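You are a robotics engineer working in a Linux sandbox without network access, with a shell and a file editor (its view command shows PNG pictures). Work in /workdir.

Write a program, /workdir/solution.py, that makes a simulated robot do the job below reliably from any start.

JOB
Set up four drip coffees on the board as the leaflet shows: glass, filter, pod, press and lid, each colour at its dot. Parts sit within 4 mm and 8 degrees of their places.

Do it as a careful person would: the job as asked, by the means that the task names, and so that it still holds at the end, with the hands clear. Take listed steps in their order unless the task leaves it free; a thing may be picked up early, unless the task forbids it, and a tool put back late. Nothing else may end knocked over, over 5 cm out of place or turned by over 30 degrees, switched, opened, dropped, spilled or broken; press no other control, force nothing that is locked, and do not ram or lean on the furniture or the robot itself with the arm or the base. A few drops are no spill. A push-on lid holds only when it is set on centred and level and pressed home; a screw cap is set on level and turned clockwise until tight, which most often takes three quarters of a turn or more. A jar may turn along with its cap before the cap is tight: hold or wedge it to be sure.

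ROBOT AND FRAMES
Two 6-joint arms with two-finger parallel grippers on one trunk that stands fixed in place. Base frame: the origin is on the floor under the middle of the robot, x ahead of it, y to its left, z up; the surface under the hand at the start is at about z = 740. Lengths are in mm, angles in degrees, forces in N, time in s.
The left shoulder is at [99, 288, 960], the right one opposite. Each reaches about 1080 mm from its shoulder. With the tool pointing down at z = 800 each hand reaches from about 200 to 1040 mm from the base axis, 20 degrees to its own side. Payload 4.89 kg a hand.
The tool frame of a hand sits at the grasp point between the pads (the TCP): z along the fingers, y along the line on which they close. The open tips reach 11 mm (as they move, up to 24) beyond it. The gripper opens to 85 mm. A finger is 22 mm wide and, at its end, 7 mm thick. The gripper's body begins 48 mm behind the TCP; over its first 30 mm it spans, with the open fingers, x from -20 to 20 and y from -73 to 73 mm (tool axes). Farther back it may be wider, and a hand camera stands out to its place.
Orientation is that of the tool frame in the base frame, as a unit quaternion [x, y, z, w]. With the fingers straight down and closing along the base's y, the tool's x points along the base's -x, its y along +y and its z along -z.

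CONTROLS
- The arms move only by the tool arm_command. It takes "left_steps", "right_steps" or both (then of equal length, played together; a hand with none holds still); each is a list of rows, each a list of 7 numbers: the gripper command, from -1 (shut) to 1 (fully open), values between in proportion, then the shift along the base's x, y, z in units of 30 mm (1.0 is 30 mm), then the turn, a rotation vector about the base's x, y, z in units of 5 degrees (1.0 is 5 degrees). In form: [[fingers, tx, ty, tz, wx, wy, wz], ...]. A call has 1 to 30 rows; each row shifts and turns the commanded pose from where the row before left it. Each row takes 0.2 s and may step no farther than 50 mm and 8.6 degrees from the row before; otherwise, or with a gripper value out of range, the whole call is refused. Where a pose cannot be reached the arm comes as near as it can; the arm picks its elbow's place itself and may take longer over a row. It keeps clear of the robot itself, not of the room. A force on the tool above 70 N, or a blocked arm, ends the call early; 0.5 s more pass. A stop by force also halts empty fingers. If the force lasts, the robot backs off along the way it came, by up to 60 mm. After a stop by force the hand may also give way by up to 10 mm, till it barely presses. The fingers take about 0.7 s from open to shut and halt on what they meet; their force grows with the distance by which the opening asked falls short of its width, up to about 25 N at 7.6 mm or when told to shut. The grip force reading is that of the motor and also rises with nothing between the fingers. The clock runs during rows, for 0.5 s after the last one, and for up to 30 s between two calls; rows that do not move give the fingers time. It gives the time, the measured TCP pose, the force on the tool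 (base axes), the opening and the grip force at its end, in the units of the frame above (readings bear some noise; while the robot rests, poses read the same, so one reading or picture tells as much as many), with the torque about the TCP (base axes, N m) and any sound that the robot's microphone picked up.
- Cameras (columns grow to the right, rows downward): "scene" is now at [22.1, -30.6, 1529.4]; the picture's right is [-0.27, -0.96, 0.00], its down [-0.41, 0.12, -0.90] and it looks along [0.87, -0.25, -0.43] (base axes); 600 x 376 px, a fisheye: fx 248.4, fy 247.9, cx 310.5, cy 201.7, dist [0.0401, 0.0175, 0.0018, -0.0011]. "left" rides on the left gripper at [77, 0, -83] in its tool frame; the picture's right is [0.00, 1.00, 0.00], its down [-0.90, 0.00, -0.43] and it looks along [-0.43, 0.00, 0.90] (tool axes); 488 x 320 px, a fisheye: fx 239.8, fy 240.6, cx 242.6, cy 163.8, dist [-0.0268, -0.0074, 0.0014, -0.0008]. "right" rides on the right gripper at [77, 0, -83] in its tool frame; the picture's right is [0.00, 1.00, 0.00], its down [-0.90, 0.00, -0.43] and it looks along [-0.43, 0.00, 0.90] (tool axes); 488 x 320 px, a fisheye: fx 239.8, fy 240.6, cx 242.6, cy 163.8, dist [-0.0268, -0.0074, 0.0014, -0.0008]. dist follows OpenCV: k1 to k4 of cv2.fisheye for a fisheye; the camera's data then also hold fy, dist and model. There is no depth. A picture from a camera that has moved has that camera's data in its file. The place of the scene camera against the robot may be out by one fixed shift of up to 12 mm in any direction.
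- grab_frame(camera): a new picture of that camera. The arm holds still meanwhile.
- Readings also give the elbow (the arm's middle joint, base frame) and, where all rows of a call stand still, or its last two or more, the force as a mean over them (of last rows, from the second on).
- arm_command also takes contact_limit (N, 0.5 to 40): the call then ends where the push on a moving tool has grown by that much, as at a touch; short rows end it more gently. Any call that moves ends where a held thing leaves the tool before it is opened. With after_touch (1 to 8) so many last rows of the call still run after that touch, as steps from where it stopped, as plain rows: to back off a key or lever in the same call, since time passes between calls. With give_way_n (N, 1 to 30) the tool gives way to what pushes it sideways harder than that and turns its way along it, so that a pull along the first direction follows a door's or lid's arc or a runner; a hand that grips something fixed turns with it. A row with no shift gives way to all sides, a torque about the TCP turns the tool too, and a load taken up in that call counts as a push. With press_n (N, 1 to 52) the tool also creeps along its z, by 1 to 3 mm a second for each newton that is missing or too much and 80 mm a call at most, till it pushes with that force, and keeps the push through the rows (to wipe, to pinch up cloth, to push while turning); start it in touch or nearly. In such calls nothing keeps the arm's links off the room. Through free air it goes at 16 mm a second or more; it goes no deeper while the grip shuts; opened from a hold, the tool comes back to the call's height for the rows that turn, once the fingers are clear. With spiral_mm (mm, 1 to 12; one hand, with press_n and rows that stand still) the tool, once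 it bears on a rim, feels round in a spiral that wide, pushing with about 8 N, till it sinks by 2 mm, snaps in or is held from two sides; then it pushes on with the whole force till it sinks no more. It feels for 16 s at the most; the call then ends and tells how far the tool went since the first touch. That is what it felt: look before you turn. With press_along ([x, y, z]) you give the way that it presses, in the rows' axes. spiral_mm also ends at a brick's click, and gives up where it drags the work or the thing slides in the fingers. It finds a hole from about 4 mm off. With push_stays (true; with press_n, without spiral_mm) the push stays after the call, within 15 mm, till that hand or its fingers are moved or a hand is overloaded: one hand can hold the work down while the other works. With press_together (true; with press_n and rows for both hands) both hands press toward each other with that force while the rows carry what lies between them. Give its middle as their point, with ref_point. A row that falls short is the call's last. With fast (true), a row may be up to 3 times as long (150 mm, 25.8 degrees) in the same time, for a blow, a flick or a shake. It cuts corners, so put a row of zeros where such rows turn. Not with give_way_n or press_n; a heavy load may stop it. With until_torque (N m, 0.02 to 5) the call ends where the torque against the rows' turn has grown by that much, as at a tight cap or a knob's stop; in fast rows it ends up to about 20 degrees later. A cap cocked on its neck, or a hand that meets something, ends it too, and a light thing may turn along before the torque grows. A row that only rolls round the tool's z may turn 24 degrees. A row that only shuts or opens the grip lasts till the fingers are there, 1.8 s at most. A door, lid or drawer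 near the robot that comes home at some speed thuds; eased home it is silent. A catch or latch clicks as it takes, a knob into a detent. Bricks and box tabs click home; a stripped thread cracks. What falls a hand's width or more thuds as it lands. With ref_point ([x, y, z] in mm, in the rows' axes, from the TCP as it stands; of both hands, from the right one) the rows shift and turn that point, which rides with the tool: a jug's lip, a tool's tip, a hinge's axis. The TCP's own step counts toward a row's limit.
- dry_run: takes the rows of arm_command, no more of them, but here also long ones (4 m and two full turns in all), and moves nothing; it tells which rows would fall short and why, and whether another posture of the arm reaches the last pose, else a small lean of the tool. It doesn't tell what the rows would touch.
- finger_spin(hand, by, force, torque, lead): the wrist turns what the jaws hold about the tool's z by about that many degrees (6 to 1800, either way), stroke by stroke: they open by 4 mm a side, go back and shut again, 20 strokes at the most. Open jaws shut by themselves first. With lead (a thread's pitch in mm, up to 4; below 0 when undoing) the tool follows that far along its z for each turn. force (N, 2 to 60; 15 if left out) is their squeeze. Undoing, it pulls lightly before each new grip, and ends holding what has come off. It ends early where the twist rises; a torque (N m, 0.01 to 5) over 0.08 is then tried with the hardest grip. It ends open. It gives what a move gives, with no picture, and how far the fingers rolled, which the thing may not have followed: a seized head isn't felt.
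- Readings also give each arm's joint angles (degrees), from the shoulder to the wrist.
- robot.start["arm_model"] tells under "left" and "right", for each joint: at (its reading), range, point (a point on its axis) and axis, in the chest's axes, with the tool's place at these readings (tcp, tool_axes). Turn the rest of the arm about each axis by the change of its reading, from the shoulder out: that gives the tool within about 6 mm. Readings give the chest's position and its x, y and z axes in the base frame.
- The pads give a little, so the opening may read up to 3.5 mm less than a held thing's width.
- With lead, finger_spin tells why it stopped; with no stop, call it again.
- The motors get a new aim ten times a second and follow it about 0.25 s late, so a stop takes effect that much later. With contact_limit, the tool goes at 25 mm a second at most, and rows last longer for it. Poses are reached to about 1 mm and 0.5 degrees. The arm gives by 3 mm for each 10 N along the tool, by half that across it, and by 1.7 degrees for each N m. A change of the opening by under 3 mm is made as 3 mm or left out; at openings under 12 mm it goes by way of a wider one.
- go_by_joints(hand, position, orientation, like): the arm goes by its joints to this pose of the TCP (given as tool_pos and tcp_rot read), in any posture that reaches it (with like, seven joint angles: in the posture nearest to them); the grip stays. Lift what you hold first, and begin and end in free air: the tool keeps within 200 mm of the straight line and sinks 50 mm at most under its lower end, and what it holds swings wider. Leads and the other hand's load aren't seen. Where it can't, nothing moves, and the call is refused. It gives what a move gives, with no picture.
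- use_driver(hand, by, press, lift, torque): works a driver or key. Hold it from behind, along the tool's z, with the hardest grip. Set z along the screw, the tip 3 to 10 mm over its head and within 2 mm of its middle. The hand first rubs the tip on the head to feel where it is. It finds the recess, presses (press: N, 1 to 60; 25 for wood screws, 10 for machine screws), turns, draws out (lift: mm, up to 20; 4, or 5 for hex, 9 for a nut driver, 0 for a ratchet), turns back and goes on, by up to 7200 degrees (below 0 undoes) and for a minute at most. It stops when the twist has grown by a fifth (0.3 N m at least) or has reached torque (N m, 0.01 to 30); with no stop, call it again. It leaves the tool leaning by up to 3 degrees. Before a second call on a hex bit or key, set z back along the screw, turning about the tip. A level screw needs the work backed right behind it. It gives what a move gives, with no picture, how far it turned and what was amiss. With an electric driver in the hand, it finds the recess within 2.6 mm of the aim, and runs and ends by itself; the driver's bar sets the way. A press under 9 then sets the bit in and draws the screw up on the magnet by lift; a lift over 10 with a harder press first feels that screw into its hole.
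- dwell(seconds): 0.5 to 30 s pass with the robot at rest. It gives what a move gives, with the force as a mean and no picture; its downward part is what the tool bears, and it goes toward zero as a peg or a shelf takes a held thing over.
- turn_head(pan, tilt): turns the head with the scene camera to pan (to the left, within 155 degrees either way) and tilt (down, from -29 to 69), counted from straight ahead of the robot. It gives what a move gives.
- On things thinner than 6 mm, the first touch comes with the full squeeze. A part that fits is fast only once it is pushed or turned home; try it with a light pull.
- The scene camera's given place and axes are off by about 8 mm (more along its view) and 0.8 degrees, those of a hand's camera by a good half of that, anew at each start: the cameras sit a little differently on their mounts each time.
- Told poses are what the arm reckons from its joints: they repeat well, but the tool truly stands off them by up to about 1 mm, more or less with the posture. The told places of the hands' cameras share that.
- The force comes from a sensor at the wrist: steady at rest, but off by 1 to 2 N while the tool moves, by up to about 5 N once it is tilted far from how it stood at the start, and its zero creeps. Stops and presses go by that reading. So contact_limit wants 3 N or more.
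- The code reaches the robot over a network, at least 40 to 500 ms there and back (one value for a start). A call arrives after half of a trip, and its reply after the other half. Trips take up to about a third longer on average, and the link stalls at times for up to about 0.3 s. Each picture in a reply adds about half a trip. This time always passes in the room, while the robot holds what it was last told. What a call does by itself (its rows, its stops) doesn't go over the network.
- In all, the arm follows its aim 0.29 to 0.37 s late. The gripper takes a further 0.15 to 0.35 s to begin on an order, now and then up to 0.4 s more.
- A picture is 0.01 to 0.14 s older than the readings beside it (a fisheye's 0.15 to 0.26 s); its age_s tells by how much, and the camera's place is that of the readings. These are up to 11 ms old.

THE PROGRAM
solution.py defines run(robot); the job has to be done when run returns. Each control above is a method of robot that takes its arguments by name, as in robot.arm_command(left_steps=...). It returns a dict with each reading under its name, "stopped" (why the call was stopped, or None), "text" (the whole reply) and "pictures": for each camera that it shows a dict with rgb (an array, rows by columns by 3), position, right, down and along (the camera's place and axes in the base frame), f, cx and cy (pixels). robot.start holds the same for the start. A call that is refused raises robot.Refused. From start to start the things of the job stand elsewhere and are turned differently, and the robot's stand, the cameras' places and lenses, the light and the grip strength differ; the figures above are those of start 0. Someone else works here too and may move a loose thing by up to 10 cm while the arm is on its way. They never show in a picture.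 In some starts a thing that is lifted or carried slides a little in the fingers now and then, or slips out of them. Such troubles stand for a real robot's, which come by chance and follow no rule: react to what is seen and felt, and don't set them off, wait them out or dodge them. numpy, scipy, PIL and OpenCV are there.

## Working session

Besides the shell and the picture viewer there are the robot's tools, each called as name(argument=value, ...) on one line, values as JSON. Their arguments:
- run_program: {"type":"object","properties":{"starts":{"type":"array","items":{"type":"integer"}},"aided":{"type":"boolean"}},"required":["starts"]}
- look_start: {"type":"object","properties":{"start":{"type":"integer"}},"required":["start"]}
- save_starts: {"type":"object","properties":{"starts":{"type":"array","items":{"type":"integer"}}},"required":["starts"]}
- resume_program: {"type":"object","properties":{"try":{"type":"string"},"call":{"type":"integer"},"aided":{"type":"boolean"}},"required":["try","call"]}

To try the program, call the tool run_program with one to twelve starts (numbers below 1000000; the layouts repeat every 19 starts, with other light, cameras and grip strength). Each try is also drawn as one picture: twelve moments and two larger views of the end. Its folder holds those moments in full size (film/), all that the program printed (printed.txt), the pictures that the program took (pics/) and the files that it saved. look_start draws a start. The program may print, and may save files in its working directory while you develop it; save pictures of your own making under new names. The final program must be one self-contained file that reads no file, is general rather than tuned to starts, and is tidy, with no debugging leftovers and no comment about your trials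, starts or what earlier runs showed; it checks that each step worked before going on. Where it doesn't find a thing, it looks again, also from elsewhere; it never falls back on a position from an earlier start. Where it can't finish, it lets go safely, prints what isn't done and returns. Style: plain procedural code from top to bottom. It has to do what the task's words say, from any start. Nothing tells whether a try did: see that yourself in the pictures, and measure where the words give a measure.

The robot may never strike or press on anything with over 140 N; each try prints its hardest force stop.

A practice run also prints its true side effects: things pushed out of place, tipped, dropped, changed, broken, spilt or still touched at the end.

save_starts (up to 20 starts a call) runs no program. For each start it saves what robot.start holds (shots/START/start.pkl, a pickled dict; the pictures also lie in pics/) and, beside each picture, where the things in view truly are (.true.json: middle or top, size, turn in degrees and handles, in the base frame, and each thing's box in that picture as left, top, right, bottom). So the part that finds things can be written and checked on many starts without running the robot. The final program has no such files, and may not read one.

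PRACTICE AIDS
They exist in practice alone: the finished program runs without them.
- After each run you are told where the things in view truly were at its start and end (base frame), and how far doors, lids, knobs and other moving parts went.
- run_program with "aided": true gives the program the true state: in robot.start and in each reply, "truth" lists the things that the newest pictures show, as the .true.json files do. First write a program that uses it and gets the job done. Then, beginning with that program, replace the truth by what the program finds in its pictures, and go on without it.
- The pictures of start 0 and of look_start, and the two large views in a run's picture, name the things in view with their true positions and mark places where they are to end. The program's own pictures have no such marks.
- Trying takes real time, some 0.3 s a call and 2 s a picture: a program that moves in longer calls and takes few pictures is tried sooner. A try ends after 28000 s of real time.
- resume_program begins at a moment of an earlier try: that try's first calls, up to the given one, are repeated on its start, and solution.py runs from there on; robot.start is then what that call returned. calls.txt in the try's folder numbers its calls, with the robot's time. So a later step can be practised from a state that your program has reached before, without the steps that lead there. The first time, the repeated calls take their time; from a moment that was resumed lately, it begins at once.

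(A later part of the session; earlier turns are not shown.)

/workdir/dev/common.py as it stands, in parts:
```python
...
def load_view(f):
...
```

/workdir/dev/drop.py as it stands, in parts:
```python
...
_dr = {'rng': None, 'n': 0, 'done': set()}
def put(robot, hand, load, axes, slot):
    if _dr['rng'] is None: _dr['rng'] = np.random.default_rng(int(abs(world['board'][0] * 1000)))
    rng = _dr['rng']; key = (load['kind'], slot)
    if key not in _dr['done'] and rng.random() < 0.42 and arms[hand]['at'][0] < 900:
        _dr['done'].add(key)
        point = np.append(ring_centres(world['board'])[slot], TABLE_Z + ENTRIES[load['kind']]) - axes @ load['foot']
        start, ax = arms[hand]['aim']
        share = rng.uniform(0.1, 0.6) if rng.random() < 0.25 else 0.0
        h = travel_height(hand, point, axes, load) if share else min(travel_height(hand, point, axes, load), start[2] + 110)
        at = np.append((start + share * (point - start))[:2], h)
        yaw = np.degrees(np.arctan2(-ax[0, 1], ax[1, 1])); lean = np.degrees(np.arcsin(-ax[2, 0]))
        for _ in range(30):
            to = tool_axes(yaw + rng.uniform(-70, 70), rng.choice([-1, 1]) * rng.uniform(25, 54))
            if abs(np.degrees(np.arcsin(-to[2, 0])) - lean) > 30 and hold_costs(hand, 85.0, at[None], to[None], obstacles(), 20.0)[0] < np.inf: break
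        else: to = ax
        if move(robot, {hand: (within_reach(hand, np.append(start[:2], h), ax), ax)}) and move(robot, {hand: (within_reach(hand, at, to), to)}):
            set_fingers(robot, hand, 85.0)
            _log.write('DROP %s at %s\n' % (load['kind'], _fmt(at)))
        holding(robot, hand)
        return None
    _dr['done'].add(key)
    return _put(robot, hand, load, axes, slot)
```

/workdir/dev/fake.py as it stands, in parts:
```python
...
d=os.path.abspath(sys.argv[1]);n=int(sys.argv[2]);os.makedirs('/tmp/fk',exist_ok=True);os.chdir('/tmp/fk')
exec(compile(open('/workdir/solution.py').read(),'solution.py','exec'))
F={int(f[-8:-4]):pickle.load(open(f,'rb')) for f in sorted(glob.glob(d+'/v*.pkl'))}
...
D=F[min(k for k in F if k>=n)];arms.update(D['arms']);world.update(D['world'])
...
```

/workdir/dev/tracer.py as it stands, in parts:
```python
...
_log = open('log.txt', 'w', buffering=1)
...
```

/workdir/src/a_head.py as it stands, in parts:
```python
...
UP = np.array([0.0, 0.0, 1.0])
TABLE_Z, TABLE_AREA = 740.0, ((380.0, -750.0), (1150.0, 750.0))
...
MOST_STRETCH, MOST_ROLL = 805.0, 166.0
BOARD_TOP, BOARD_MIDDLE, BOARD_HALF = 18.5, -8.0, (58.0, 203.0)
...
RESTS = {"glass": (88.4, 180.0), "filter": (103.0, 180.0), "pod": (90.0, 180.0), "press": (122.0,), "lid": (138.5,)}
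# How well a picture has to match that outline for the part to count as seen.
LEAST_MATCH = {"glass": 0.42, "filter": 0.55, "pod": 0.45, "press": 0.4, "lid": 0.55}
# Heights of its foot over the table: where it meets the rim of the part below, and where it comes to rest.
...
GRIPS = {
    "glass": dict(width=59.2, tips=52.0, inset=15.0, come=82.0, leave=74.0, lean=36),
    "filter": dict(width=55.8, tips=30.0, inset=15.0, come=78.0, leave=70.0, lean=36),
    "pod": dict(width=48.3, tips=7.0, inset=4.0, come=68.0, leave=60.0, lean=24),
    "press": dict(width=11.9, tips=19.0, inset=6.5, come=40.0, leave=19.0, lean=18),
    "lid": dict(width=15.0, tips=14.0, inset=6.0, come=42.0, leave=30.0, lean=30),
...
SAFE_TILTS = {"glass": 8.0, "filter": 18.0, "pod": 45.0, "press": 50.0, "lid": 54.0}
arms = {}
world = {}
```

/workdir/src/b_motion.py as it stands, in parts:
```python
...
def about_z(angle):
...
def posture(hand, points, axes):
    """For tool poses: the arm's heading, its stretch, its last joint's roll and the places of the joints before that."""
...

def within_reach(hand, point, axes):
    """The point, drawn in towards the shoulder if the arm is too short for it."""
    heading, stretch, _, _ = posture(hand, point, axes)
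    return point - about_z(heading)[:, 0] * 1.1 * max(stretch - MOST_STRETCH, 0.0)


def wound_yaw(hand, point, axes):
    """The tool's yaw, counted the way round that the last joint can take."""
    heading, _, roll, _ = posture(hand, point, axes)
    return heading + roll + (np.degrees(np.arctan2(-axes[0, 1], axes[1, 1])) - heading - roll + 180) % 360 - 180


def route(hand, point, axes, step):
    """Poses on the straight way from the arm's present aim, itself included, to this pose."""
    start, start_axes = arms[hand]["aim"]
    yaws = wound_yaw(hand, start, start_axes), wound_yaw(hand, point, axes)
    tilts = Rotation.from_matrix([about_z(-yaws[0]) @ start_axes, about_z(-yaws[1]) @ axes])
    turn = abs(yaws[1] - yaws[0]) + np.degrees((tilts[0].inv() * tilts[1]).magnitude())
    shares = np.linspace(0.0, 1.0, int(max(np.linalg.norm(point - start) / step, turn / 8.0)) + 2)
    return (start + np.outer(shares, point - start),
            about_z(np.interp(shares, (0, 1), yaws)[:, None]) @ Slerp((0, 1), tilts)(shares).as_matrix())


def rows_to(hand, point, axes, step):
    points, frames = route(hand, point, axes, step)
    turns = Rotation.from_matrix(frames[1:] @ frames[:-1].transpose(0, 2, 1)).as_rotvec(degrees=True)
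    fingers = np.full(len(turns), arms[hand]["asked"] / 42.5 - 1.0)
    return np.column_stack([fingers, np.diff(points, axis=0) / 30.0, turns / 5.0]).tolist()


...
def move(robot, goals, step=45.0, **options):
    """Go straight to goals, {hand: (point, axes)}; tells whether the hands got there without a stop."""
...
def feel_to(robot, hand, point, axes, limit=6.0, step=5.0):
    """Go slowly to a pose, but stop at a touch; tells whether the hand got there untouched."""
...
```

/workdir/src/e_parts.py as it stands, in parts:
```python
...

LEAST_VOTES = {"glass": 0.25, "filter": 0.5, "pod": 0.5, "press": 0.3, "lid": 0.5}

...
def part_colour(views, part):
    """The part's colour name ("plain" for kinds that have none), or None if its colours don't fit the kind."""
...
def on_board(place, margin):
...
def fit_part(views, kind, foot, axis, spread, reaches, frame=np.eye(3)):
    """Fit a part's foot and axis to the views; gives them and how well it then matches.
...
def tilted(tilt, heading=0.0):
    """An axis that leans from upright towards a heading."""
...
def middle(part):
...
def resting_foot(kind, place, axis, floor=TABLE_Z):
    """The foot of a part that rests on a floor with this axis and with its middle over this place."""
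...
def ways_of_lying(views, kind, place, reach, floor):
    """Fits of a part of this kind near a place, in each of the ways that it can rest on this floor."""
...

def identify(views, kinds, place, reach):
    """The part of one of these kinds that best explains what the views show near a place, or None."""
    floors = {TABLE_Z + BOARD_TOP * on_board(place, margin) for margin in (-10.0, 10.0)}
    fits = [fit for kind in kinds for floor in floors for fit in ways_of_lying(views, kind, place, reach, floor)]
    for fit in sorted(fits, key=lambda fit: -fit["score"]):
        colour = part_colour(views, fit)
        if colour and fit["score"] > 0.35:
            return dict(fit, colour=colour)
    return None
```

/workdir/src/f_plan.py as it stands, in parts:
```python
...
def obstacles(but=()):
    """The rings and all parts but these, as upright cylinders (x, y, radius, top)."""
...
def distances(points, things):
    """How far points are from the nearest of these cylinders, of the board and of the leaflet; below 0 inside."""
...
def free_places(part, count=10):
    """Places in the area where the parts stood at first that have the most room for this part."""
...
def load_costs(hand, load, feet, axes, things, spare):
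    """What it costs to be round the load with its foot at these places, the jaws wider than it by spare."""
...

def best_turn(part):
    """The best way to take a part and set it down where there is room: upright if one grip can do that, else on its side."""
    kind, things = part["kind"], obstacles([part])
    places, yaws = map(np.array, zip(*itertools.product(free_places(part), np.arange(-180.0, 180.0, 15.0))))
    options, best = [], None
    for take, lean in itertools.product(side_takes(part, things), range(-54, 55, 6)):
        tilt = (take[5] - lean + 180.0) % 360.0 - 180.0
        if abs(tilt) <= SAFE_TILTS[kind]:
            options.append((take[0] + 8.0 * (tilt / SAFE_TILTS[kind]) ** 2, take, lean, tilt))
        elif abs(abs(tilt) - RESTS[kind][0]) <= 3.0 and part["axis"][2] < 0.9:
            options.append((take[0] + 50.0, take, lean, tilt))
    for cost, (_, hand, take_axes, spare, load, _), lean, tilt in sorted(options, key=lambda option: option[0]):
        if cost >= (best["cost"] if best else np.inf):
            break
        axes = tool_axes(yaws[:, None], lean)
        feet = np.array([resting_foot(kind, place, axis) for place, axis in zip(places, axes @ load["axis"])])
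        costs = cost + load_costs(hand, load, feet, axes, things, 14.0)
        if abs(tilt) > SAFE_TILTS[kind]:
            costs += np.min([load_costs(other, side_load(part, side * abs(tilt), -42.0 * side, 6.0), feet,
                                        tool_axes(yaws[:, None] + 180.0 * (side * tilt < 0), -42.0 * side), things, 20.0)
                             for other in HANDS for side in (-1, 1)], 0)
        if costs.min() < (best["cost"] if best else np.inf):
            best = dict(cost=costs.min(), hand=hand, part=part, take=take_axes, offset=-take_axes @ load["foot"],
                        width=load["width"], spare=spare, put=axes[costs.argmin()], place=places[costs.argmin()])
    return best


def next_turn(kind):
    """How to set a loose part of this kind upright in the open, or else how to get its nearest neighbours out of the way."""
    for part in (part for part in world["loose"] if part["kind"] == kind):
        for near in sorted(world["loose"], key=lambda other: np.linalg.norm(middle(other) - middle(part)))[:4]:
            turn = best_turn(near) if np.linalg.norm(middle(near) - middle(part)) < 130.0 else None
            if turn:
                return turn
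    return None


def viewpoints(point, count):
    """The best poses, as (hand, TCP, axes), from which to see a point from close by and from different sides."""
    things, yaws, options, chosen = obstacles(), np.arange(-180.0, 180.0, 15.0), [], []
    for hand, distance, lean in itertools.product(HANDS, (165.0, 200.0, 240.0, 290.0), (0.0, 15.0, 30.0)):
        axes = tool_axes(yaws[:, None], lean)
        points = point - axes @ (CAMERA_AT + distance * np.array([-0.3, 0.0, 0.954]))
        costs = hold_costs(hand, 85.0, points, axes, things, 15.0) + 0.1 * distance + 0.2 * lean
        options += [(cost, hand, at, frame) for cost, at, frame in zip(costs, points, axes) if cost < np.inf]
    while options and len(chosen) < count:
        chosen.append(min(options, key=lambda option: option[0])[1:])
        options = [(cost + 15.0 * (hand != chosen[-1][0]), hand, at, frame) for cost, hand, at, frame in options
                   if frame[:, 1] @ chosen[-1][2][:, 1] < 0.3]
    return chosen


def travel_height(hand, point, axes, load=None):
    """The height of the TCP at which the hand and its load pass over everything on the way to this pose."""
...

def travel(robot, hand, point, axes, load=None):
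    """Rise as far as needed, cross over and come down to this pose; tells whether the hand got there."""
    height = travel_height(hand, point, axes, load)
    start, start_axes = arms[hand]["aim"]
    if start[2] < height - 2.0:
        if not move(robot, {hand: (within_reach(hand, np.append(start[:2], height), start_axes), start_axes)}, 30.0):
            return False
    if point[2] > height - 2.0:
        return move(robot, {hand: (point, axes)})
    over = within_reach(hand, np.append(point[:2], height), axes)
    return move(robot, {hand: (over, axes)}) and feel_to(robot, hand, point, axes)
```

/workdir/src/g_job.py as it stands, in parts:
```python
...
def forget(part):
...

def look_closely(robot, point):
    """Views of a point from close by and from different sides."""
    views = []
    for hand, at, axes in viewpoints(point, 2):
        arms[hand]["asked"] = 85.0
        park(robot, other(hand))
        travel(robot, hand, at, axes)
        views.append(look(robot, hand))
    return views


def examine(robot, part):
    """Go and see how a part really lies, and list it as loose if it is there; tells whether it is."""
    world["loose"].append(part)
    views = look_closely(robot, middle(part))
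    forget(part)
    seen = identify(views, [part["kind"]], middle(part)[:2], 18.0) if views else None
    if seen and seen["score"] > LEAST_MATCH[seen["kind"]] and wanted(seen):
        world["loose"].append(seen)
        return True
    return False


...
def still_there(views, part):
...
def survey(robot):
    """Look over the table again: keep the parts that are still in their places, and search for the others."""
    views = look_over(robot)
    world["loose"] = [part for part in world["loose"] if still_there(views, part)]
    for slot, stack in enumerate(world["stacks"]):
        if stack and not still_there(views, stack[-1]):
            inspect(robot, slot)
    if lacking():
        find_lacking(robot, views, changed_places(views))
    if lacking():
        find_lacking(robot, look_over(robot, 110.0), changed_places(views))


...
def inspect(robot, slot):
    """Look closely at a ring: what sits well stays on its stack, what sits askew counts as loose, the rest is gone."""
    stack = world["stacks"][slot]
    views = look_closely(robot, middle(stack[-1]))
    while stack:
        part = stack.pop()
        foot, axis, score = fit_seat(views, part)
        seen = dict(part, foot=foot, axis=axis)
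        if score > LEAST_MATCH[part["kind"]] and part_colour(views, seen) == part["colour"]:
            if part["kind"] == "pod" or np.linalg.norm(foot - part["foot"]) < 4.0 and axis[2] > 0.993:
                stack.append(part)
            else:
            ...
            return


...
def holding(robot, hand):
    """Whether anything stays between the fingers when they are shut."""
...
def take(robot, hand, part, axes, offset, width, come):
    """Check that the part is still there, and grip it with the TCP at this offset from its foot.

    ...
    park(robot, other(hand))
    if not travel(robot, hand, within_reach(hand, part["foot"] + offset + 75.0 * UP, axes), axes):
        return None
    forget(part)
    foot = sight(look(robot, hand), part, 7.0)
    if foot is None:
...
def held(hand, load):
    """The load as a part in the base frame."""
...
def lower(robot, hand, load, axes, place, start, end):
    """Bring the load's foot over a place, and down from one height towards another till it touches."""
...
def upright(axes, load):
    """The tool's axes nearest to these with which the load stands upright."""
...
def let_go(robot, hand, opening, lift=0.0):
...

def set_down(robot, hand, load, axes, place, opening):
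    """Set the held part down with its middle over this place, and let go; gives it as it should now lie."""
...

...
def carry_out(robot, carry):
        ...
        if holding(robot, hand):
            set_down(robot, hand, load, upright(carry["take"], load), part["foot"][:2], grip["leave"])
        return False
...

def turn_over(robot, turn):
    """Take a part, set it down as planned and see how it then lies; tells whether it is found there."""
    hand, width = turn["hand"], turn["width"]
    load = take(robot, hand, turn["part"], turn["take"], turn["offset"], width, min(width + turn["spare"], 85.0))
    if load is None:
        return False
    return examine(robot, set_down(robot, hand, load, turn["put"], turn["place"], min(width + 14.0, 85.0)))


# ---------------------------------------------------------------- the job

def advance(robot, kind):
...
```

View /workdir/view/a.png

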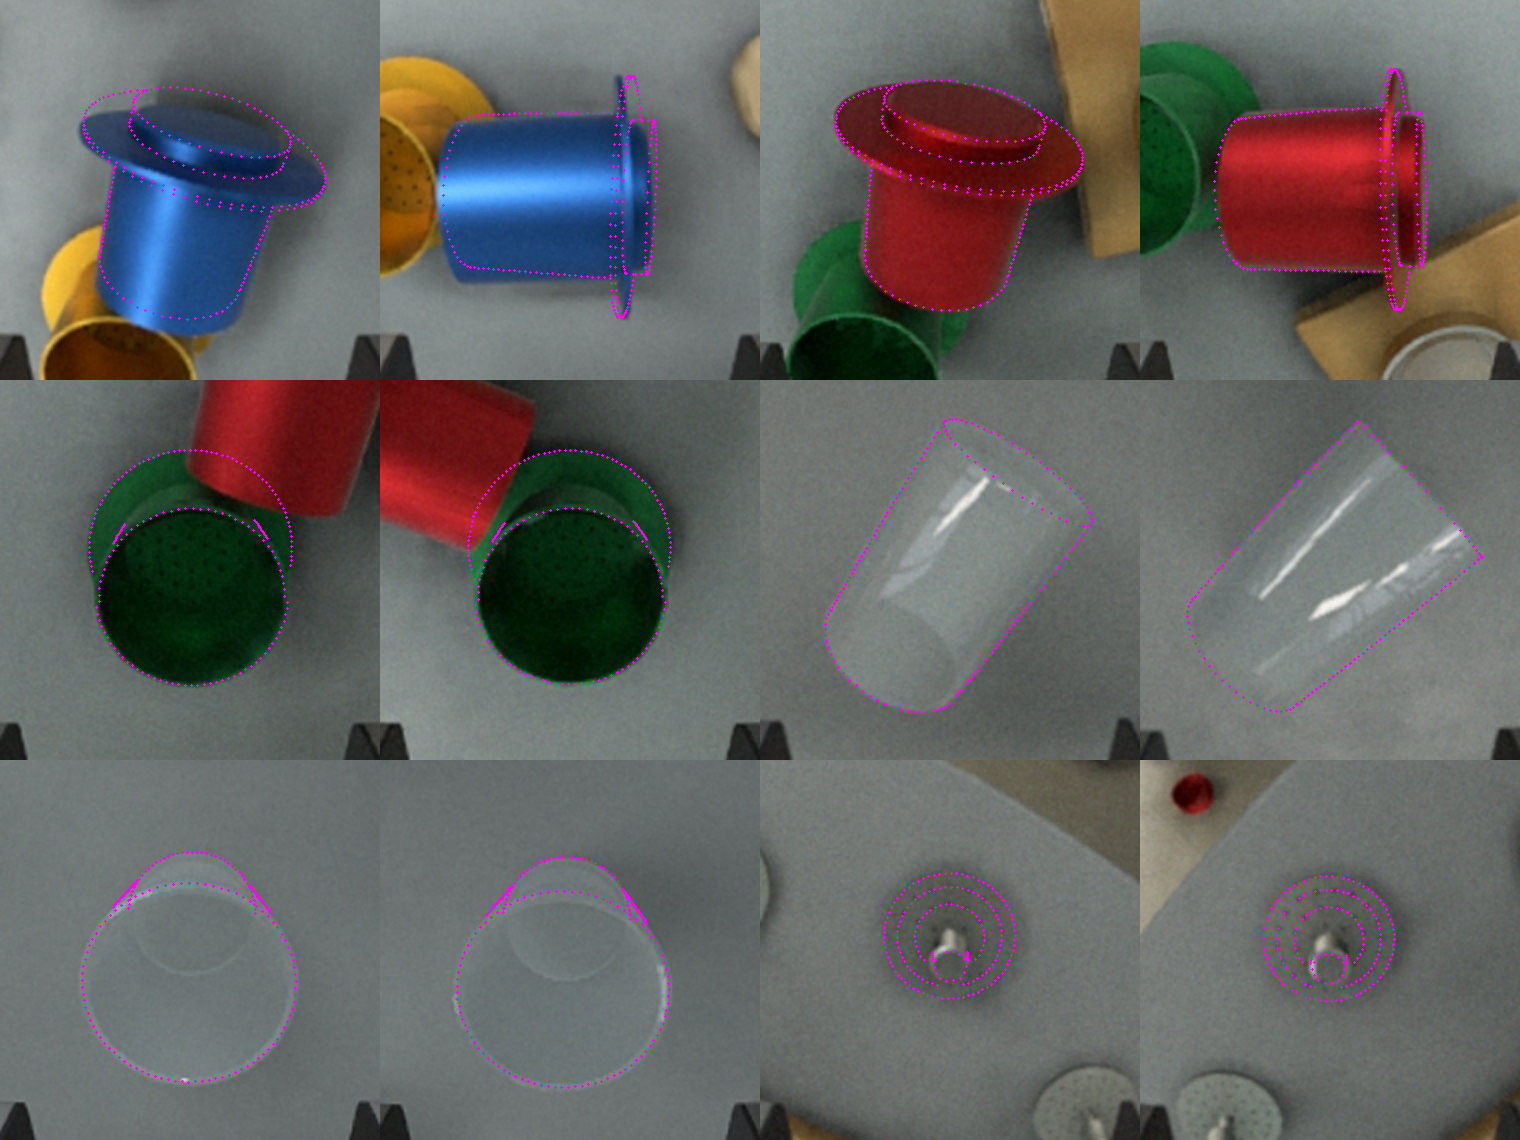

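```bash
cd /workdir && python3 - <<'E'
p='src/b_motion.py'; s=open(p).read()
a=s.index('def within_reach'); b=s.index('def wound_yaw')
s=s[:a]+'''def within_reach(hand, points, axes, most=MOST_STRETCH):
    """The points, drawn in towards the shoulder where the arm is too short for them."""
    heading, stretch, _, _ = posture(hand, points, axes)
    inwards = -np.stack([np.cos(np.radians(heading)), np.sin(np.radians(heading)), 0 * heading], -1)
    return points + inwards * 1.1 * np.maximum(stretch - most, 0.0)[..., None]


'''+s[b:]
a=s.index('def route'); b=s.index('def rows_to')
s=s[:a]+'''def route(hand, point, axes, step):
    """Poses on the way from the arm's present aim, itself included, to this pose: straight, as far as the arm reaches."""
    def poses(shares):
        frames = about_z(np.interp(shares, (0, 1), yaws)[:, None]) @ Slerp((0, 1), tilts)(shares).as_matrix()
        return within_reach(hand, start + np.outer(shares, point - start), frames, most), frames

    start, start_axes = arms[hand]["aim"]
    most = max(posture(hand, start, start_axes)[1], posture(hand, point, axes)[1], MOST_STRETCH)
    yaws = wound_yaw(hand, start, start_axes), wound_yaw(hand, point, axes)
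    tilts = Rotation.from_matrix([about_z(-yaws[0]) @ start_axes, about_z(-yaws[1]) @ axes])
    turn = abs(yaws[1] - yaws[0]) + np.degrees((tilts[0].inv() * tilts[1]).magnitude())
    length = 100.0 * np.linalg.norm(np.diff(poses(np.linspace(0.0, 1.0, 101))[0], axis=0), axis=1).max()
    return poses(np.linspace(0.0, 1.0, int(max(length / step, turn / 8.0)) + 2))


'''+s[b:]
open(p,'w').write(s)

p='src/e_parts.py'; s=open(p).read()
a=s.index('def identify')
s=s[:a]+'''def identify(views, kinds, place, reach):
    """The part of one of these kinds that best explains what the views show near a place, or None."""
    floors = {TABLE_Z + BOARD_TOP * on_board(place, margin) for margin in (-10.0, 10.0)}
    fits = [fit for kind in kinds for floor in floors for fit in ways_of_lying(views, kind, place, reach, floor)]
    fits = sorted((fit for fit in fits if part_colour(views, fit)), key=lambda fit: -fit["score"])
    for fit in fits[:3]:  # it may lean on something
        foot, axis, score = fit_part(views, fit["kind"], fit["foot"], fit["axis"], (4, 4, 4, 6, 6, 6), (9, 6, 4, 3, 2))
        if score > fit["score"] + 0.12 and foot[2] > resting_foot(fit["kind"], place, axis)[2] - 2.0:
            fits.append(dict(fit, foot=foot, axis=axis, score=score - 0.08))
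    best = max(fits, key=lambda fit: fit["score"], default=None)
    colour = best and best["score"] > 0.33 and part_colour(views, best)
    return dict(best, colour=colour) if colour else None
'''
open(p,'w').write(s)

p='src/f_plan.py'; s=open(p).read()
s=s.replace('''        costs = cost + load_costs(hand, load, feet, axes, things, 14.0)
''','''        costs = cost + load_costs(hand, load, feet, axes, things, 14.0) + 0.02 * np.linalg.norm(feet - part["foot"], axis=1)
''')
s=s.replace('''def viewpoints(point, count):
    """The best poses, as (hand, TCP, axes), from which to see a point from close by and from different sides."""''','''def viewpoints(point, slant):
    """The two best poses, as (hand, TCP, axes), from which to see a point from close by and from different sides."""''')
s=s.replace("distance * np.array([-0.3, 0.0, 0.954]))","distance * tilted(-slant))")
s=s.replace("len(chosen) < count:\n        chosen.append(min","len(chosen) < 2:\n        chosen.append(min")
a=s.index('def travel(robot')
s=s[:a]+'''def travel(robot, hand, point, axes, load=None):
    """Rise as far as needed, cross over and come down to this pose; tells whether the hand got there."""
    height = travel_height(hand, point, axes, load)
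    start, start_axes = arms[hand]["aim"]
    if start[2] < height - 2.0:
        if not move(robot, {hand: (within_reach(hand, np.append(start[:2], height), start_axes), start_axes)}, 30.0):
            return False
    if point[2] > height - 2.0:
        return move(robot, {hand: (point, axes)})
    over = within_reach(hand, np.append(point[:2], height), axes)
    return move(robot, {hand: (over, axes)}) and feel_to(robot, hand, point, axes)
'''
open(p,'w').write(s)

p='src/g_job.py'; s=open(p).read()
s=s.replace('''def look_closely(robot, point):''','''def look_closely(robot, point, slant):''').replace("viewpoints(point, 2)","viewpoints(point, slant)")
s=s.replace("look_closely(robot, middle(part))","look_closely(robot, middle(part), 17.5)").replace("look_closely(robot, middle(stack[-1]))","look_closely(robot, middle(stack[-1]), 5.0)")
s=s.replace('''        if stack and not still_there(views, stack[-1]):
''','''        outer = [part for part in stack if part["kind"] not in ("pod", "press")]
        if outer and not still_there(views, outer[-1]):
''')
s=s.replace('''    if not travel(robot, hand, within_reach(hand, part["foot"] + offset + 75.0 * UP, axes), axes):
        return None
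''','''    if not travel(robot, hand, within_reach(hand, part["foot"] + offset + 75.0 * UP, axes), axes):
        world["bumps"].append((part["foot"] + offset, axes[:, 1]))
        return None
''')
a=s.index('def set_down'); b=s.index('def put(')
s=s[:a]+'''def set_down(robot, hand, load, choices):
    """Set the held part down by the first of these choices (axes, place of its middle) that the hand gets to."""
    for axes, place in choices:
        foot = resting_foot(load["kind"], place, axes @ load["axis"])
        if lower(robot, hand, load, axes, foot[:2], foot[2] + 20.0, foot[2] - 8.0):
            break
        world["bumps"].append((foot - axes @ load["foot"], axes[:, 1]))
        if not holding(robot, hand):
            return None
    else:
        point, axes = arms[hand]["aim"]
        feel_to(robot, hand, point + (foot[2] - held(hand, load)["foot"][2]) * UP, axes, 4.0)
    part = held(hand, load)
    let_go(robot, hand, min(arms[hand]["opening"] + 15.0, 85.0))
    return part


'''+s[b:]
s=s.replace('''set_down(robot, hand, load, upright(carry["take"], load), part["foot"][:2], grip["leave"])''','''set_down(robot, hand, load, [(upright(carry["take"], load), part["foot"][:2])])''')
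a=s.index('def turn_over'); b=s.index('# ---------------------------------------------------------------- the job')
s=s[:a]+'''def turn_over(robot, turn):
    """Take a part, set it down as planned and see how it then lies; tells whether it is found there."""
    hand, part, width = turn["hand"], turn["part"], turn["width"]
    load = take(robot, hand, part, turn["take"], turn["offset"], width, min(width + turn["spare"], 85.0))
    if load is None:
        return False
    part = set_down(robot, hand, load, [(turn["put"], turn["place"]), (turn["take"], middle(part)[:2])])
    return part is not None and examine(robot, part)


'''+s[b:]
open(p,'w').write(s)
p='src/a_head.py'; s=open(p).read()
s=s.replace('"pod": 0.45,','"pod": 0.5,')
open(p,'w').write(s)
E
cat > dev/mess.py <<'E'


# ================= practice harness: lays parts on their side or upside down to practise the recovery
MOST_ROUNDS, MOST_SETBACKS = 150, 22
import inspect as _i2
_SRC = open('solution.py').read() if False else '''@@BEST_TURN@@'''
_SRC = _SRC.replace('def best_turn(part):', 'def _mess_turn(part, target, spots):').replace('free_places(part)', 'spots')
_SRC = _SRC.replace('if abs(tilt) <= SAFE_TILTS[kind]:', 'if False:').replace('abs(abs(tilt) - RESTS[kind][0]) <= 3.0 and part["axis"][2] < 0.9', 'abs(abs(tilt) - target) <= 5.0').replace('if abs(tilt) > SAFE_TILTS[kind]:', 'if False:')
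exec(_SRC)
_advance = advance
_ms = {'rng': None, 'done': set()}
def advance(robot, kind):
    if _ms['rng'] is None: _ms['rng'] = np.random.default_rng(int(abs(world['board'][0] * 1000)))
    rng = _ms['rng']; left = [p for p in world['loose'] if p['kind'] == kind]
    key = (kind, sum(len(s) for s in world['stacks']))
    if key not in _ms['done'] and left and all(p['axis'][2] > 0.9 for p in left):
        _ms['done'].add(key)
        if rng.random() < {'glass': 0.3, 'filter': 0.25, 'pod': 0.3, 'press': 0.35, 'lid': 0.35}[kind]:
            part = left[rng.integers(len(left))]; moved = False
            targets = [{'glass': 88, 'filter': 95, 'pod': 88, 'press': 98, 'lid': 102}[kind]] + [176] * int(kind in ('glass', 'filter', 'pod') and rng.random() < 0.65)
            for target in targets:
                spots = middle(part)[:2] + rng.normal(0, 45, (60, 2))
                room = distances(np.column_stack([spots, np.full(60, TABLE_Z)]), obstacles([part]))
                spots = spots[(room > (56 if kind in ('glass', 'filter') else 34)) & (world['area'].find_simplex(spots) >= 0)][:5]
                keep = GRIPS[kind]['lean']; GRIPS[kind]['lean'] = 54
                turn = _mess_turn(part, target, spots) if len(spots) else None
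                GRIPS[kind]['lean'] = keep
                if not turn: break
                moved = True
                if not turn_over(robot, turn): part = None; break
                part = world['loose'][-1]
            if moved:
                if part: forget(part)
                _log.write('DROP %s %s\n' % (kind, targets))
                return False
    return _advance(robot, kind)
E
cat > dev/build.sh <<'E'
#!/bin/bash
cd /workdir; cat src/*.py > solution.py
if [ "$1" != final ]; then cat dev/tracer.py >> solution.py; fi
if [ "$1" = drop ]; then cat dev/drop.py >> solution.py; fi
if [ "$1" = mess ]; then python3 - >> solution.py <<'F'
s=open('/workdir/src/f_plan.py').read(); b=s[s.index('def best_turn'):s.index('def next_turn')]
print(open('/workdir/dev/mess.py').read().replace('@@BEST_TURN@@',b))
F
fi
python3 -m py_compile solution.py && wc -l solution.py
E
dev/build.sh mess; cat > dev/t_id.py <<'E'
exec(open('/workdir/dev/common.py').read())
import re
for a in sys.argv[1:]:
    d,n=a.split(':'); d=glob.glob('runs/*'+d)[-1]
    l=[l for l in open(d+'/log.txt') if re.search(r'identify \(\((view\d+ )?view%d\)'%(int(n)+1),l)][0]
    V=[]
    for i in re.findall(r'view(\d+)',l): D=load_view(d+'/v%04d.pkl'%int(i));V.append(D['view'])
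    t=time.time();p=identify(V,[re.search(r'\) \((\w+)\)',l)[1]],D['loc']['point'][:2],18.0)
    print(a,'%.1fs'%(time.time()-t),p and (p['kind'],p['colour'],middle(p).round(0).tolist(),int(np.degrees(np.arccos(p['axis'][2]))),int(np.degrees(np.arctan2(p['axis'][1],p['axis'][0]))),round(p['score'],2)))
E
python3 dev/t_id.py 011_start125:211 011_start125:251 011_start125:269 011_start127:108 011_start127:233 011_start127:344 011_start123:919
timeout 500 python3 dev/fake.py runs/011_start128 49 70 "_ms['rng']=np.random.default_rng(3);advance(robot,'glass');advance(robot,'glass')"; grep -v "#\|look view\|sight" /tmp/fk/log.txt | cut -c1-150 | tail -22
```

```text
1640 solution.py
011_start125:211 1.3s ('filter', 'blue', [611.0, 222.0, 780.0], 94, -87, np.float64(0.64))
011_start125:251 1.3s ('filter', 'red', [656.0, -356.0, 774.0], 103, -23, np.float64(0.74))
011_start125:269 1.2s ('filter', 'green', [707.0, -402.0, 771.0], 0, 0, np.float64(0.75))
011_start127:108 0.8s ('glass', 'plain', [942.0, -399.0, 769.0], 88, -30, np.float64(0.48))
011_start127:233 0.7s ('glass', 'plain', [858.0, 409.0, 783.0], 0, 0, np.float64(0.77))
011_start127:344 0.7s ('press', 'plain', [476.0, -79.0, 757.0], 0, 0, np.float64(0.46))
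011_start123:919 0.2s ('pod', 'plain', [1063.0, -257.0, 764.0], 90, -75, np.float64(0.47))
> turn_over ( {cost:59.52 hand:right part:{kind:glass colour:plain foot:[762.0,-392.0,740.0] axis:[0.000,0.000,1.000] score:0.69} take:yl(-30,42.0) of
 > take ( right {kind:glass colour:plain foot:[762.0,-392.0,740.0] axis:[0.000,0.000,1.000] score:0.69} yl(-30,42.0) [-2.7,1.5,73.9] 59.20 79.20)
 take  -> None
turn_over  -> False
DROP glass [88]
next_carry (glass (0 1 2)) -> {cost:1.54 hand:right part:{kind:glass colour:plain foot:[856.0,-555.0,740.0] axis:[0.000,0.000,1.000] score:0.57} slot:
> take ( right {kind:glass colour:plain foot:[856.0,-555.0,740.0] axis:[0.000,0.000,1.000] score:0.57} yl(-22,0.0) [-0.0,0.0,71.6] 59.20 82.00)
 holding ( right) -> True
take  -> {kind:glass colour:plain foot:[-0.7,0.0,71.8] axis:[0.002,0.000,-1.000] score:0.57}
> put ( right {kind:glass colour:plain foot:[-0.7,0.0,71.8] axis:[0.002,0.000,-1.000] score:0.57} yl(-0,0.0) 0)
 check_load d[-0.0,0.5,2.3] axis[0.000,-0.002,1.000]
  fit_board ((view16) [653.9,-100.0,0.0]) -> ([652.6,-99.6,0.0] 0.82)
 find_target (view16 {kind:glass colour:plain foot:[-0.7,0.5,69.4] axis:[0.002,-0.000,-1.000] score:0.57} 0) -> [653.0,-246.6]
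 lower ( right {kind:glass colour:plain foot:[-0.7,0.5,69.4] axis:[0.002,-0.000,-1.000] score:0.57} yl(0,-0.1) [653.0,-246.6] 785.00 753.10) -> True
put  -> {kind:glass colour:plain foot:[653.0,-246.6,758.1] axis:[0.000,0.000,1.000] score:0.57}
```

run_program(starts=[129,130,131,132,133,134,135,136], aided=true)

```text
start 129: the program ran to its end; ended at 1271 s after 654 calls; force stops 0; side effects: none; picture: runs/012_start129/film.png
truly, at the start (base frame, mm): coffee glass middle [813.0, 132.0, 783.0], turned 178.0 degrees; drip filter middle [674.0, -327.0, 771.0], turned -74.0 degrees; coffee pod middle [567.0, 379.0, 749.0], turned -21.0 degrees; filter press middle [518.0, 2.0, 756.0], turned -92.0 degrees; filter lid middle [560.0, -391.0, 754.0], turned -115.0 degrees; coffee glass middle [793.0, -300.0, 783.0], turned 19.0 degrees; drip filter middle [625.0, 223.0, 771.0], turned -80.0 degrees; coffee pod middle [510.0, 268.0, 749.0], turned -119.0 degrees; filter press middle [464.0, -93.0, 756.0], turned -97.0 degrees; filter lid middle [437.0, -315.0, 754.0], turned 27.0 degrees; coffee glass middle [782.0, 254.0, 783.0], turned -37.0 degrees; drip filter middle [676.0, -537.0, 771.0], turned -100.0 degrees; coffee pod middle [457.0, 185.0, 749.0], turned -169.0 degrees; filter press middle [477.0, -172.0, 756.0], turned -83.0 degrees; filter lid middle [804.0, 1.0, 754.0], turned 51.0 degrees; coffee glass middle [908.0, -354.0, 783.0], turned -26.0 degrees
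truly, at the end (base frame, mm): coffee glass middle [653.0, -1.0, 801.0], turned 155.0 degrees; drip filter middle [654.0, 97.0, 867.0], turned -37.0 degrees; filter lid middle [654.0, 97.0, 906.0], turned -70.0 degrees; coffee glass middle [653.0, -197.0, 801.0], turned 57.0 degrees; drip filter middle [653.0, -2.0, 867.0], turned -78.0 degrees; filter lid middle [653.0, -2.0, 906.0], turned 57.0 degrees; coffee glass middle [653.0, 97.0, 801.0], turned -74.0 degrees; drip filter middle [653.0, -99.0, 867.0], turned -48.0 degrees; filter lid middle [654.0, -99.0, 906.0], turned 51.0 degrees; coffee glass middle [653.0, -100.0, 801.0], turned -4.0 degrees; drip filter middle [653.0, -197.0, 867.0], turned -153.0 degrees; filter lid middle [654.0, -196.0, 906.0], turned -80.0 degrees

start 130: the program ran to its end; ended at 1579 s after 775 calls; force stops 0; side effects: none; picture: runs/012_start130/film.png
truly, at the start (base frame, mm): coffee glass middle [871.0, 228.0, 783.0], turned -76.0 degrees; drip filter middle [721.0, -235.0, 771.0], turned -88.0 degrees; coffee pod middle [540.0, 453.0, 749.0], turned 147.0 degrees; filter press middle [545.0, 105.0, 756.0], turned -90.0 degrees; filter lid middle [528.0, -363.0, 754.0], turned -102.0 degrees; coffee glass middle [846.0, -201.0, 783.0], turned 75.0 degrees; drip filter middle [806.0, 345.0, 771.0], turned -59.0 degrees; coffee pod middle [637.0, 402.0, 749.0], turned -58.0 degrees; filter press middle [581.0, 28.0, 756.0], turned 95.0 degrees; filter lid middle [570.0, -246.0, 754.0], turned -167.0 degrees; coffee glass middle [882.0, 489.0, 783.0], turned 140.0 degrees; drip filter middle [727.0, -348.0, 771.0], turned -102.0 degrees; coffee pod middle [606.0, 303.0, 749.0], turned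 -94.0 degrees; filter press middle [545.0, -64.0, 756.0], turned 151.0 degrees; filter lid middle [856.0, 110.0, 754.0], turned 101.0 degrees; coffee glass middle [881.0, -291.0, 783.0], turned -109.0 degrees
truly, at the end (base frame, mm): coffee glass middle [704.0, 99.0, 801.0], turned -106.0 degrees; drip filter middle [704.0, 197.0, 867.0], turned -58.0 degrees; filter lid middle [705.0, 197.0, 906.0], turned -57.0 degrees; coffee glass middle [703.0, 1.0, 801.0], turned 98.0 degrees; drip filter middle [704.0, 98.0, 867.0], turned -96.0 degrees; filter lid middle [704.0, 98.0, 906.0], turned -144.0 degrees; coffee glass middle [703.0, 197.0, 801.0], turned 118.0 degrees; drip filter middle [704.0, 1.0, 867.0], turned -65.0 degrees; filter lid middle [705.0, 1.0, 906.0], turned 180.0 degrees; coffee glass middle [703.0, -97.0, 801.0], turned -79.0 degrees; drip filter middle [703.0, -97.0, 867.0], turned 9.0 degrees; filter lid middle [704.0, -97.0, 906.0], turned -21.0 degrees

start 131: the program ran to its end; ended at 2179 s after 1153 calls; force stops 0; side effects: none; picture: runs/012_start131/film.png
truly, at the start (base frame, mm): coffee glass middle [874.0, 126.0, 783.0], turned -87.0 degrees; drip filter middle [706.0, -389.0, 771.0], turned 104.0 degrees; coffee pod middle [599.0, 348.0, 749.0], turned -92.0 degrees; filter press middle [611.0, -55.0, 756.0], turned 61.0 degrees; filter lid middle [601.0, -518.0, 754.0], turned -76.0 degrees; coffee glass middle [819.0, -365.0, 783.0], turned -140.0 degrees; drip filter middle [733.0, 191.0, 771.0], turned -85.0 degrees; coffee pod middle [626.0, 257.0, 749.0], turned -173.0 degrees; filter press middle [595.0, -128.0, 756.0], turned -90.0 degrees; filter lid middle [606.0, -431.0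, 754.0], turned -179.0 degrees; coffee glass middle [857.0, 251.0, 783.0], turned 37.0 degrees; drip filter middle [748.0, -518.0, 771.0], turned -72.0 degrees; coffee pod middle [641.0, 145.0, 749.0], turned -97.0 degrees; filter press middle [584.0, -214.0, 756.0], turned 45.0 degrees; filter lid middle [920.0, -2.0, 754.0], turned 82.0 degrees; coffee glass middle [860.0, -465.0, 783.0], turned -4.0 degrees
truly, at the end (base frame, mm): coffee glass middle [754.0, -52.0, 801.0], turned -95.0 degrees; drip filter middle [753.0, 47.0, 867.0], turned 103.0 degrees; filter lid middle [754.0, 47.0, 906.0], turned -31.0 degrees; coffee glass middle [753.0, -247.0, 801.0], turned -95.0 degrees; drip filter middle [753.0, -53.0, 867.0], turned -100.0 degrees; filter lid middle [753.0, -53.0, 906.0], turned -139.0 degrees; coffee glass middle [752.0, 46.0, 801.0], turned -98.0 degrees; drip filter middle [753.0, -150.0, 867.0], turned -20.0 degrees; filter lid middle [752.0, -150.0, 906.0], turned 104.0 degrees; coffee glass middle [754.0, -150.0, 801.0], turned 48.0 degrees; drip filter middle [753.0, -247.0, 867.0], turned 98.0 degrees; filter press middle [753.0, -247.0, 880.0], turned -91.0 degrees; filter lid middle [753.0, -248.0, 906.0], turned 35.0 degrees

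start 132: the program ran to its end; ended at 2008 s after 1008 calls; force stops 0; side effects: none; picture: runs/012_start132/film.png
truly, at the start (base frame, mm): coffee glass middle [747.0, 330.0, 783.0], turned 57.0 degrees; drip filter middle [648.0, -305.0, 771.0], turned -79.0 degrees; coffee pod middle [496.0, 393.0, 749.0], turned 103.0 degrees; filter press middle [439.0, -7.0, 756.0], turned 158.0 degrees; filter lid middle [564.0, -517.0, 754.0], turned 131.0 degrees; coffee glass middle [829.0, -304.0, 783.0], turned -138.0 degrees; drip filter middle [617.0, 291.0, 771.0], turned -99.0 degrees; coffee pod middle [482.0, 307.0, 749.0], turned 116.0 degrees; filter press middle [526.0, 1.0, 756.0], turned 92.0 degrees; filter lid middle [517.0, -361.0, 754.0], turned -101.0 degrees; coffee glass middle [868.0, 371.0, 783.0], turned -5.0 degrees; drip filter middle [698.0, -463.0, 771.0], turned -164.0 degrees; coffee pod middle [541.0, 175.0, 749.0], turned -76.0 degrees; filter press middle [510.0, -117.0, 756.0], turned 92.0 degrees; filter lid middle [798.0, 66.0, 754.0], turned 108.0 degrees; coffee glass middle [864.0, -429.0, 783.0], turned 171.0 degrees
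truly, at the end (base frame, mm): coffee glass middle [653.0, 147.0, 801.0], turned 13.0 degrees; drip filter middle [654.0, 147.0, 867.0], turned -41.0 degrees; filter lid middle [654.0, 148.0, 906.0], turned -169.0 degrees; coffee glass middle [654.0, -48.0, 801.0], turned 48.0 degrees; drip filter middle [653.0, 49.0, 867.0], turned -130.0 degrees; filter lid middle [654.0, 49.0, 906.0], turned -64.0 degrees; coffee glass middle [653.0, 49.0, 801.0], turned -26.0 degrees; drip filter middle [654.0, -48.0, 867.0], turned -119.0 degrees; filter lid middle [654.0, -48.0, 906.0], turned 93.0 degrees; coffee glass middle [654.0, -147.0, 801.0], turned -165.0 degrees; drip filter middle [653.0, -147.0, 867.0], turned -99.0 degrees; filter press middle [654.0, -146.0, 880.0], turned -26.0 degrees; filter lid middle [654.0, -147.0, 906.0], turned 48.0 degrees

start 133: the program ran to its end; ended at 2008 s after 1086 calls; force stops 0; side effects: none; picture: runs/012_start133/film.png
truly, at the start (base frame, mm): coffee glass middle [882.0, 275.0, 783.0], turned 144.0 degrees; drip filter middle [861.0, -234.0, 771.0], turned -81.0 degrees; coffee pod middle [843.0, 485.0, 749.0], turned -130.0 degrees; filter press middle [607.0, 85.0, 756.0], turned 148.0 degrees; filter lid middle [613.0, -355.0, 754.0], turned -68.0 degrees; coffee glass middle [870.0, -136.0, 783.0], turned -85.0 degrees; drip filter middle [721.0, 338.0, 771.0], turned -80.0 degrees; coffee pod middle [596.0, 392.0, 749.0], turned -109.0 degrees; filter press middle [604.0, 6.0, 756.0], turned -170.0 degrees; filter lid middle [709.0, -308.0, 754.0], turned 175.0 degrees; coffee glass middle [973.0, 445.0, 783.0], turned 47.0 degrees; drip filter middle [807.0, -346.0, 771.0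], turned -96.0 degrees; coffee pod middle [578.0, 306.0, 749.0], turned 110.0 degrees; filter press middle [595.0, -61.0, 756.0], turned -90.0 degrees; filter lid middle [887.0, 72.0, 754.0], turned -180.0 degrees; coffee glass middle [971.0, -368.0, 783.0], turned -93.0 degrees
truly, at the end (base frame, mm): coffee glass middle [752.0, 99.0, 801.0], turned 107.0 degrees; drip filter middle [754.0, 197.0, 867.0], turned 32.0 degrees; filter lid middle [755.0, 198.0, 906.0], turned -139.0 degrees; coffee glass middle [753.0, 1.0, 801.0], turned -84.0 degrees; drip filter middle [752.0, 98.0, 867.0], turned -118.0 degrees; filter lid middle [753.0, 97.0, 906.0], turned -155.0 degrees; coffee glass middle [754.0, 197.0, 801.0], turned 35.0 degrees; drip filter middle [754.0, 2.0, 867.0], turned -17.0 degrees; filter press middle [754.0, 197.0, 880.0], turned 11.0 degrees; filter lid middle [753.0, 2.0, 906.0], turned -150.0 degrees; coffee glass middle [753.0, -97.0, 801.0], turned -78.0 degrees; drip filter middle [754.0, -97.0, 867.0], turned -136.0 degrees; filter lid middle [755.0, -97.0, 906.0], turned 35.0 degrees

start 134: the program ran to its end; ended at 1832 s after 888 calls; force stops 0; side effects: none; picture: runs/012_start134/film.png
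truly, at the start (base frame, mm): coffee glass middle [930.0, 212.0, 783.0], turned 148.0 degrees; drip filter middle [781.0, -294.0, 771.0], turned -68.0 degrees; coffee pod middle [730.0, 398.0, 749.0], turned 115.0 degrees; filter press middle [659.0, 48.0, 756.0], turned -96.0 degrees; filter lid middle [711.0, -413.0, 754.0], turned -64.0 degrees; coffee glass middle [921.0, -230.0, 783.0], turned -61.0 degrees; drip filter middle [744.0, 284.0, 771.0], turned -91.0 degrees; coffee pod middle [635.0, 321.0, 749.0], turned 81.0 degrees; filter press middle [641.0, -35.0, 756.0], turned -91.0 degrees; filter lid middle [655.0, -289.0, 754.0], turned -106.0 degrees; coffee glass middle [914.0, 438.0, 783.0], turned 16.0 degrees; drip filter middle [900.0, -478.0, 771.0], turned -118.0 degrees; coffee pod middle [651.0, 225.0, 749.0], turned 63.0 degrees; filter press middle [676.0, -114.0, 756.0], turned -66.0 degrees; filter lid middle [914.0, 83.0, 754.0], turned 133.0 degrees; coffee glass middle [979.0, -341.0, 783.0], turned -150.0 degrees
truly, at the end (base frame, mm): coffee glass middle [802.0, 49.0, 801.0], turned 140.0 degrees; drip filter middle [804.0, 147.0, 867.0], turned -38.0 degrees; filter press middle [804.0, 148.0, 880.0], turned -81.0 degrees; filter lid middle [805.0, 148.0, 906.0], turned -19.0 degrees; coffee glass middle [803.0, -50.0, 801.0], turned -23.0 degrees; drip filter middle [803.0, 49.0, 867.0], turned -121.0 degrees; filter press middle [804.0, 49.0, 880.0], turned -72.0 degrees; filter lid middle [804.0, 49.0, 906.0], turned -84.0 degrees; coffee glass middle [803.0, 147.0, 801.0], turned 128.0 degrees; drip filter middle [804.0, -49.0, 867.0], turned -88.0 degrees; filter lid middle [804.0, -49.0, 906.0], turned -174.0 degrees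; coffee glass middle [803.0, -147.0, 801.0], turned -144.0 degrees; drip filter middle [804.0, -147.0, 867.0], turned -62.0 degrees; filter lid middle [805.0, -147.0, 906.0], turned 44.0 degrees

start 135: the program ran to its end; ended at 1516 s after 749 calls; force stops 0; side effects: none; picture: runs/012_start135/film.png
truly, at the start (base frame, mm): coffee glass middle [877.0, 301.0, 783.0], turned 127.0 degrees; drip filter middle [818.0, -249.0, 771.0], turned 105.0 degrees; coffee pod middle [582.0, 496.0, 749.0], turned -173.0 degrees; filter press middle [560.0, 126.0, 756.0], turned 93.0 degrees; filter lid middle [706.0, -245.0, 754.0], turned 58.0 degrees; coffee glass middle [849.0, -132.0, 783.0], turned -91.0 degrees; drip filter middle [738.0, 331.0, 771.0], turned -81.0 degrees; coffee pod middle [594.0, 375.0, 749.0], turned -88.0 degrees; filter press middle [536.0, 46.0, 756.0], turned -67.0 degrees; filter lid middle [592.0, -253.0, 754.0], turned -43.0 degrees; coffee glass middle [799.0, 438.0, 783.0], turned 123.0 degrees; drip filter middle [727.0, -407.0, 771.0], turned 16.0 degrees; coffee pod middle [585.0, 274.0, 749.0], turned -24.0 degrees; filter press middle [570.0, -79.0, 756.0], turned -119.0 degrees; filter lid middle [860.0, 126.0, 754.0], turned 69.0 degrees; coffee glass middle [925.0, -291.0, 783.0], turned 162.0 degrees
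truly, at the end (base frame, mm): coffee glass middle [703.0, 99.0, 801.0], turned 89.0 degrees; drip filter middle [704.0, 197.0, 867.0], turned 142.0 degrees; filter lid middle [705.0, 197.0, 906.0], turned 96.0 degrees; coffee glass middle [703.0, 1.0, 801.0], turned -60.0 degrees; drip filter middle [703.0, 99.0, 867.0], turned -118.0 degrees; filter lid middle [703.0, 99.0, 906.0], turned -13.0 degrees; coffee glass middle [703.0, 197.0, 801.0], turned 69.0 degrees; drip filter middle [704.0, 2.0, 867.0], turned 56.0 degrees; filter press middle [704.0, -96.0, 880.0], turned -164.0 degrees; filter lid middle [703.0, 2.0, 906.0], turned 61.0 degrees; coffee glass middle [703.0, -98.0, 801.0], turned 177.0 degrees; drip filter middle [703.0, -97.0, 867.0], turned -134.0 degrees; filter lid middle [703.0, -96.0, 906.0], turned 8.0 degrees

start 136: the program ran to its end; ended at 2409 s after 1184 calls; force stops 0; side effects: none; picture: runs/012_start136/film.png
truly, at the start (base frame, mm): coffee glass middle [796.0, 233.0, 783.0], turned 178.0 degrees; drip filter middle [686.0, -436.0, 771.0], turned -28.0 degrees; coffee pod middle [515.0, 296.0, 749.0], turned -18.0 degrees; filter press middle [562.0, -44.0, 756.0], turned 127.0 degrees; filter lid middle [533.0, -509.0, 754.0], turned 98.0 degrees; coffee glass middle [954.0, -372.0, 783.0], turned 17.0 degrees; drip filter middle [675.0, 191.0, 771.0], turned 170.0 degrees; coffee pod middle [586.0, 179.0, 749.0], turned -95.0 degrees; filter press middle [536.0, -133.0, 756.0], turned 6.0 degrees; filter lid middle [575.0, -394.0, 754.0], turned -75.0 degrees; coffee glass middle [912.0, 234.0, 783.0], turned -143.0 degrees; drip filter middle [699.0, -593.0, 771.0], turned -173.0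 degrees; coffee pod middle [507.0, 145.0, 749.0], turned 169.0 degrees; filter press middle [533.0, -211.0, 756.0], turned 98.0 degrees; filter lid middle [833.0, -119.0, 754.0], turned -75.0 degrees; coffee glass middle [875.0, -532.0, 783.0], turned -40.0 degrees
truly, at the end (base frame, mm): coffee glass middle [703.0, 47.0, 801.0], turned 143.0 degrees; drip filter middle [704.0, 47.0, 867.0], turned 30.0 degrees; filter lid middle [704.0, 48.0, 906.0], turned 158.0 degrees; coffee glass middle [703.0, -149.0, 801.0], turned 32.0 degrees; drip filter middle [704.0, -52.0, 867.0], turned 148.0 degrees; filter lid middle [704.0, -52.0, 906.0], turned -38.0 degrees; coffee glass middle [703.0, -51.0, 801.0], turned -162.0 degrees; drip filter middle [704.0, -148.0, 867.0], turned -120.0 degrees; filter press middle [705.0, -148.0, 880.0], turned 105.0 degrees; filter lid middle [705.0, -148.0, 906.0], turned 112.0 degrees; coffee glass middle [704.0, -247.0, 801.0], turned -125.0 degrees; drip filter middle [704.0, -248.0, 867.0], turned 126.0 degrees; filter lid middle [704.0, -248.0, 906.0], turned 59.0 degrees
```

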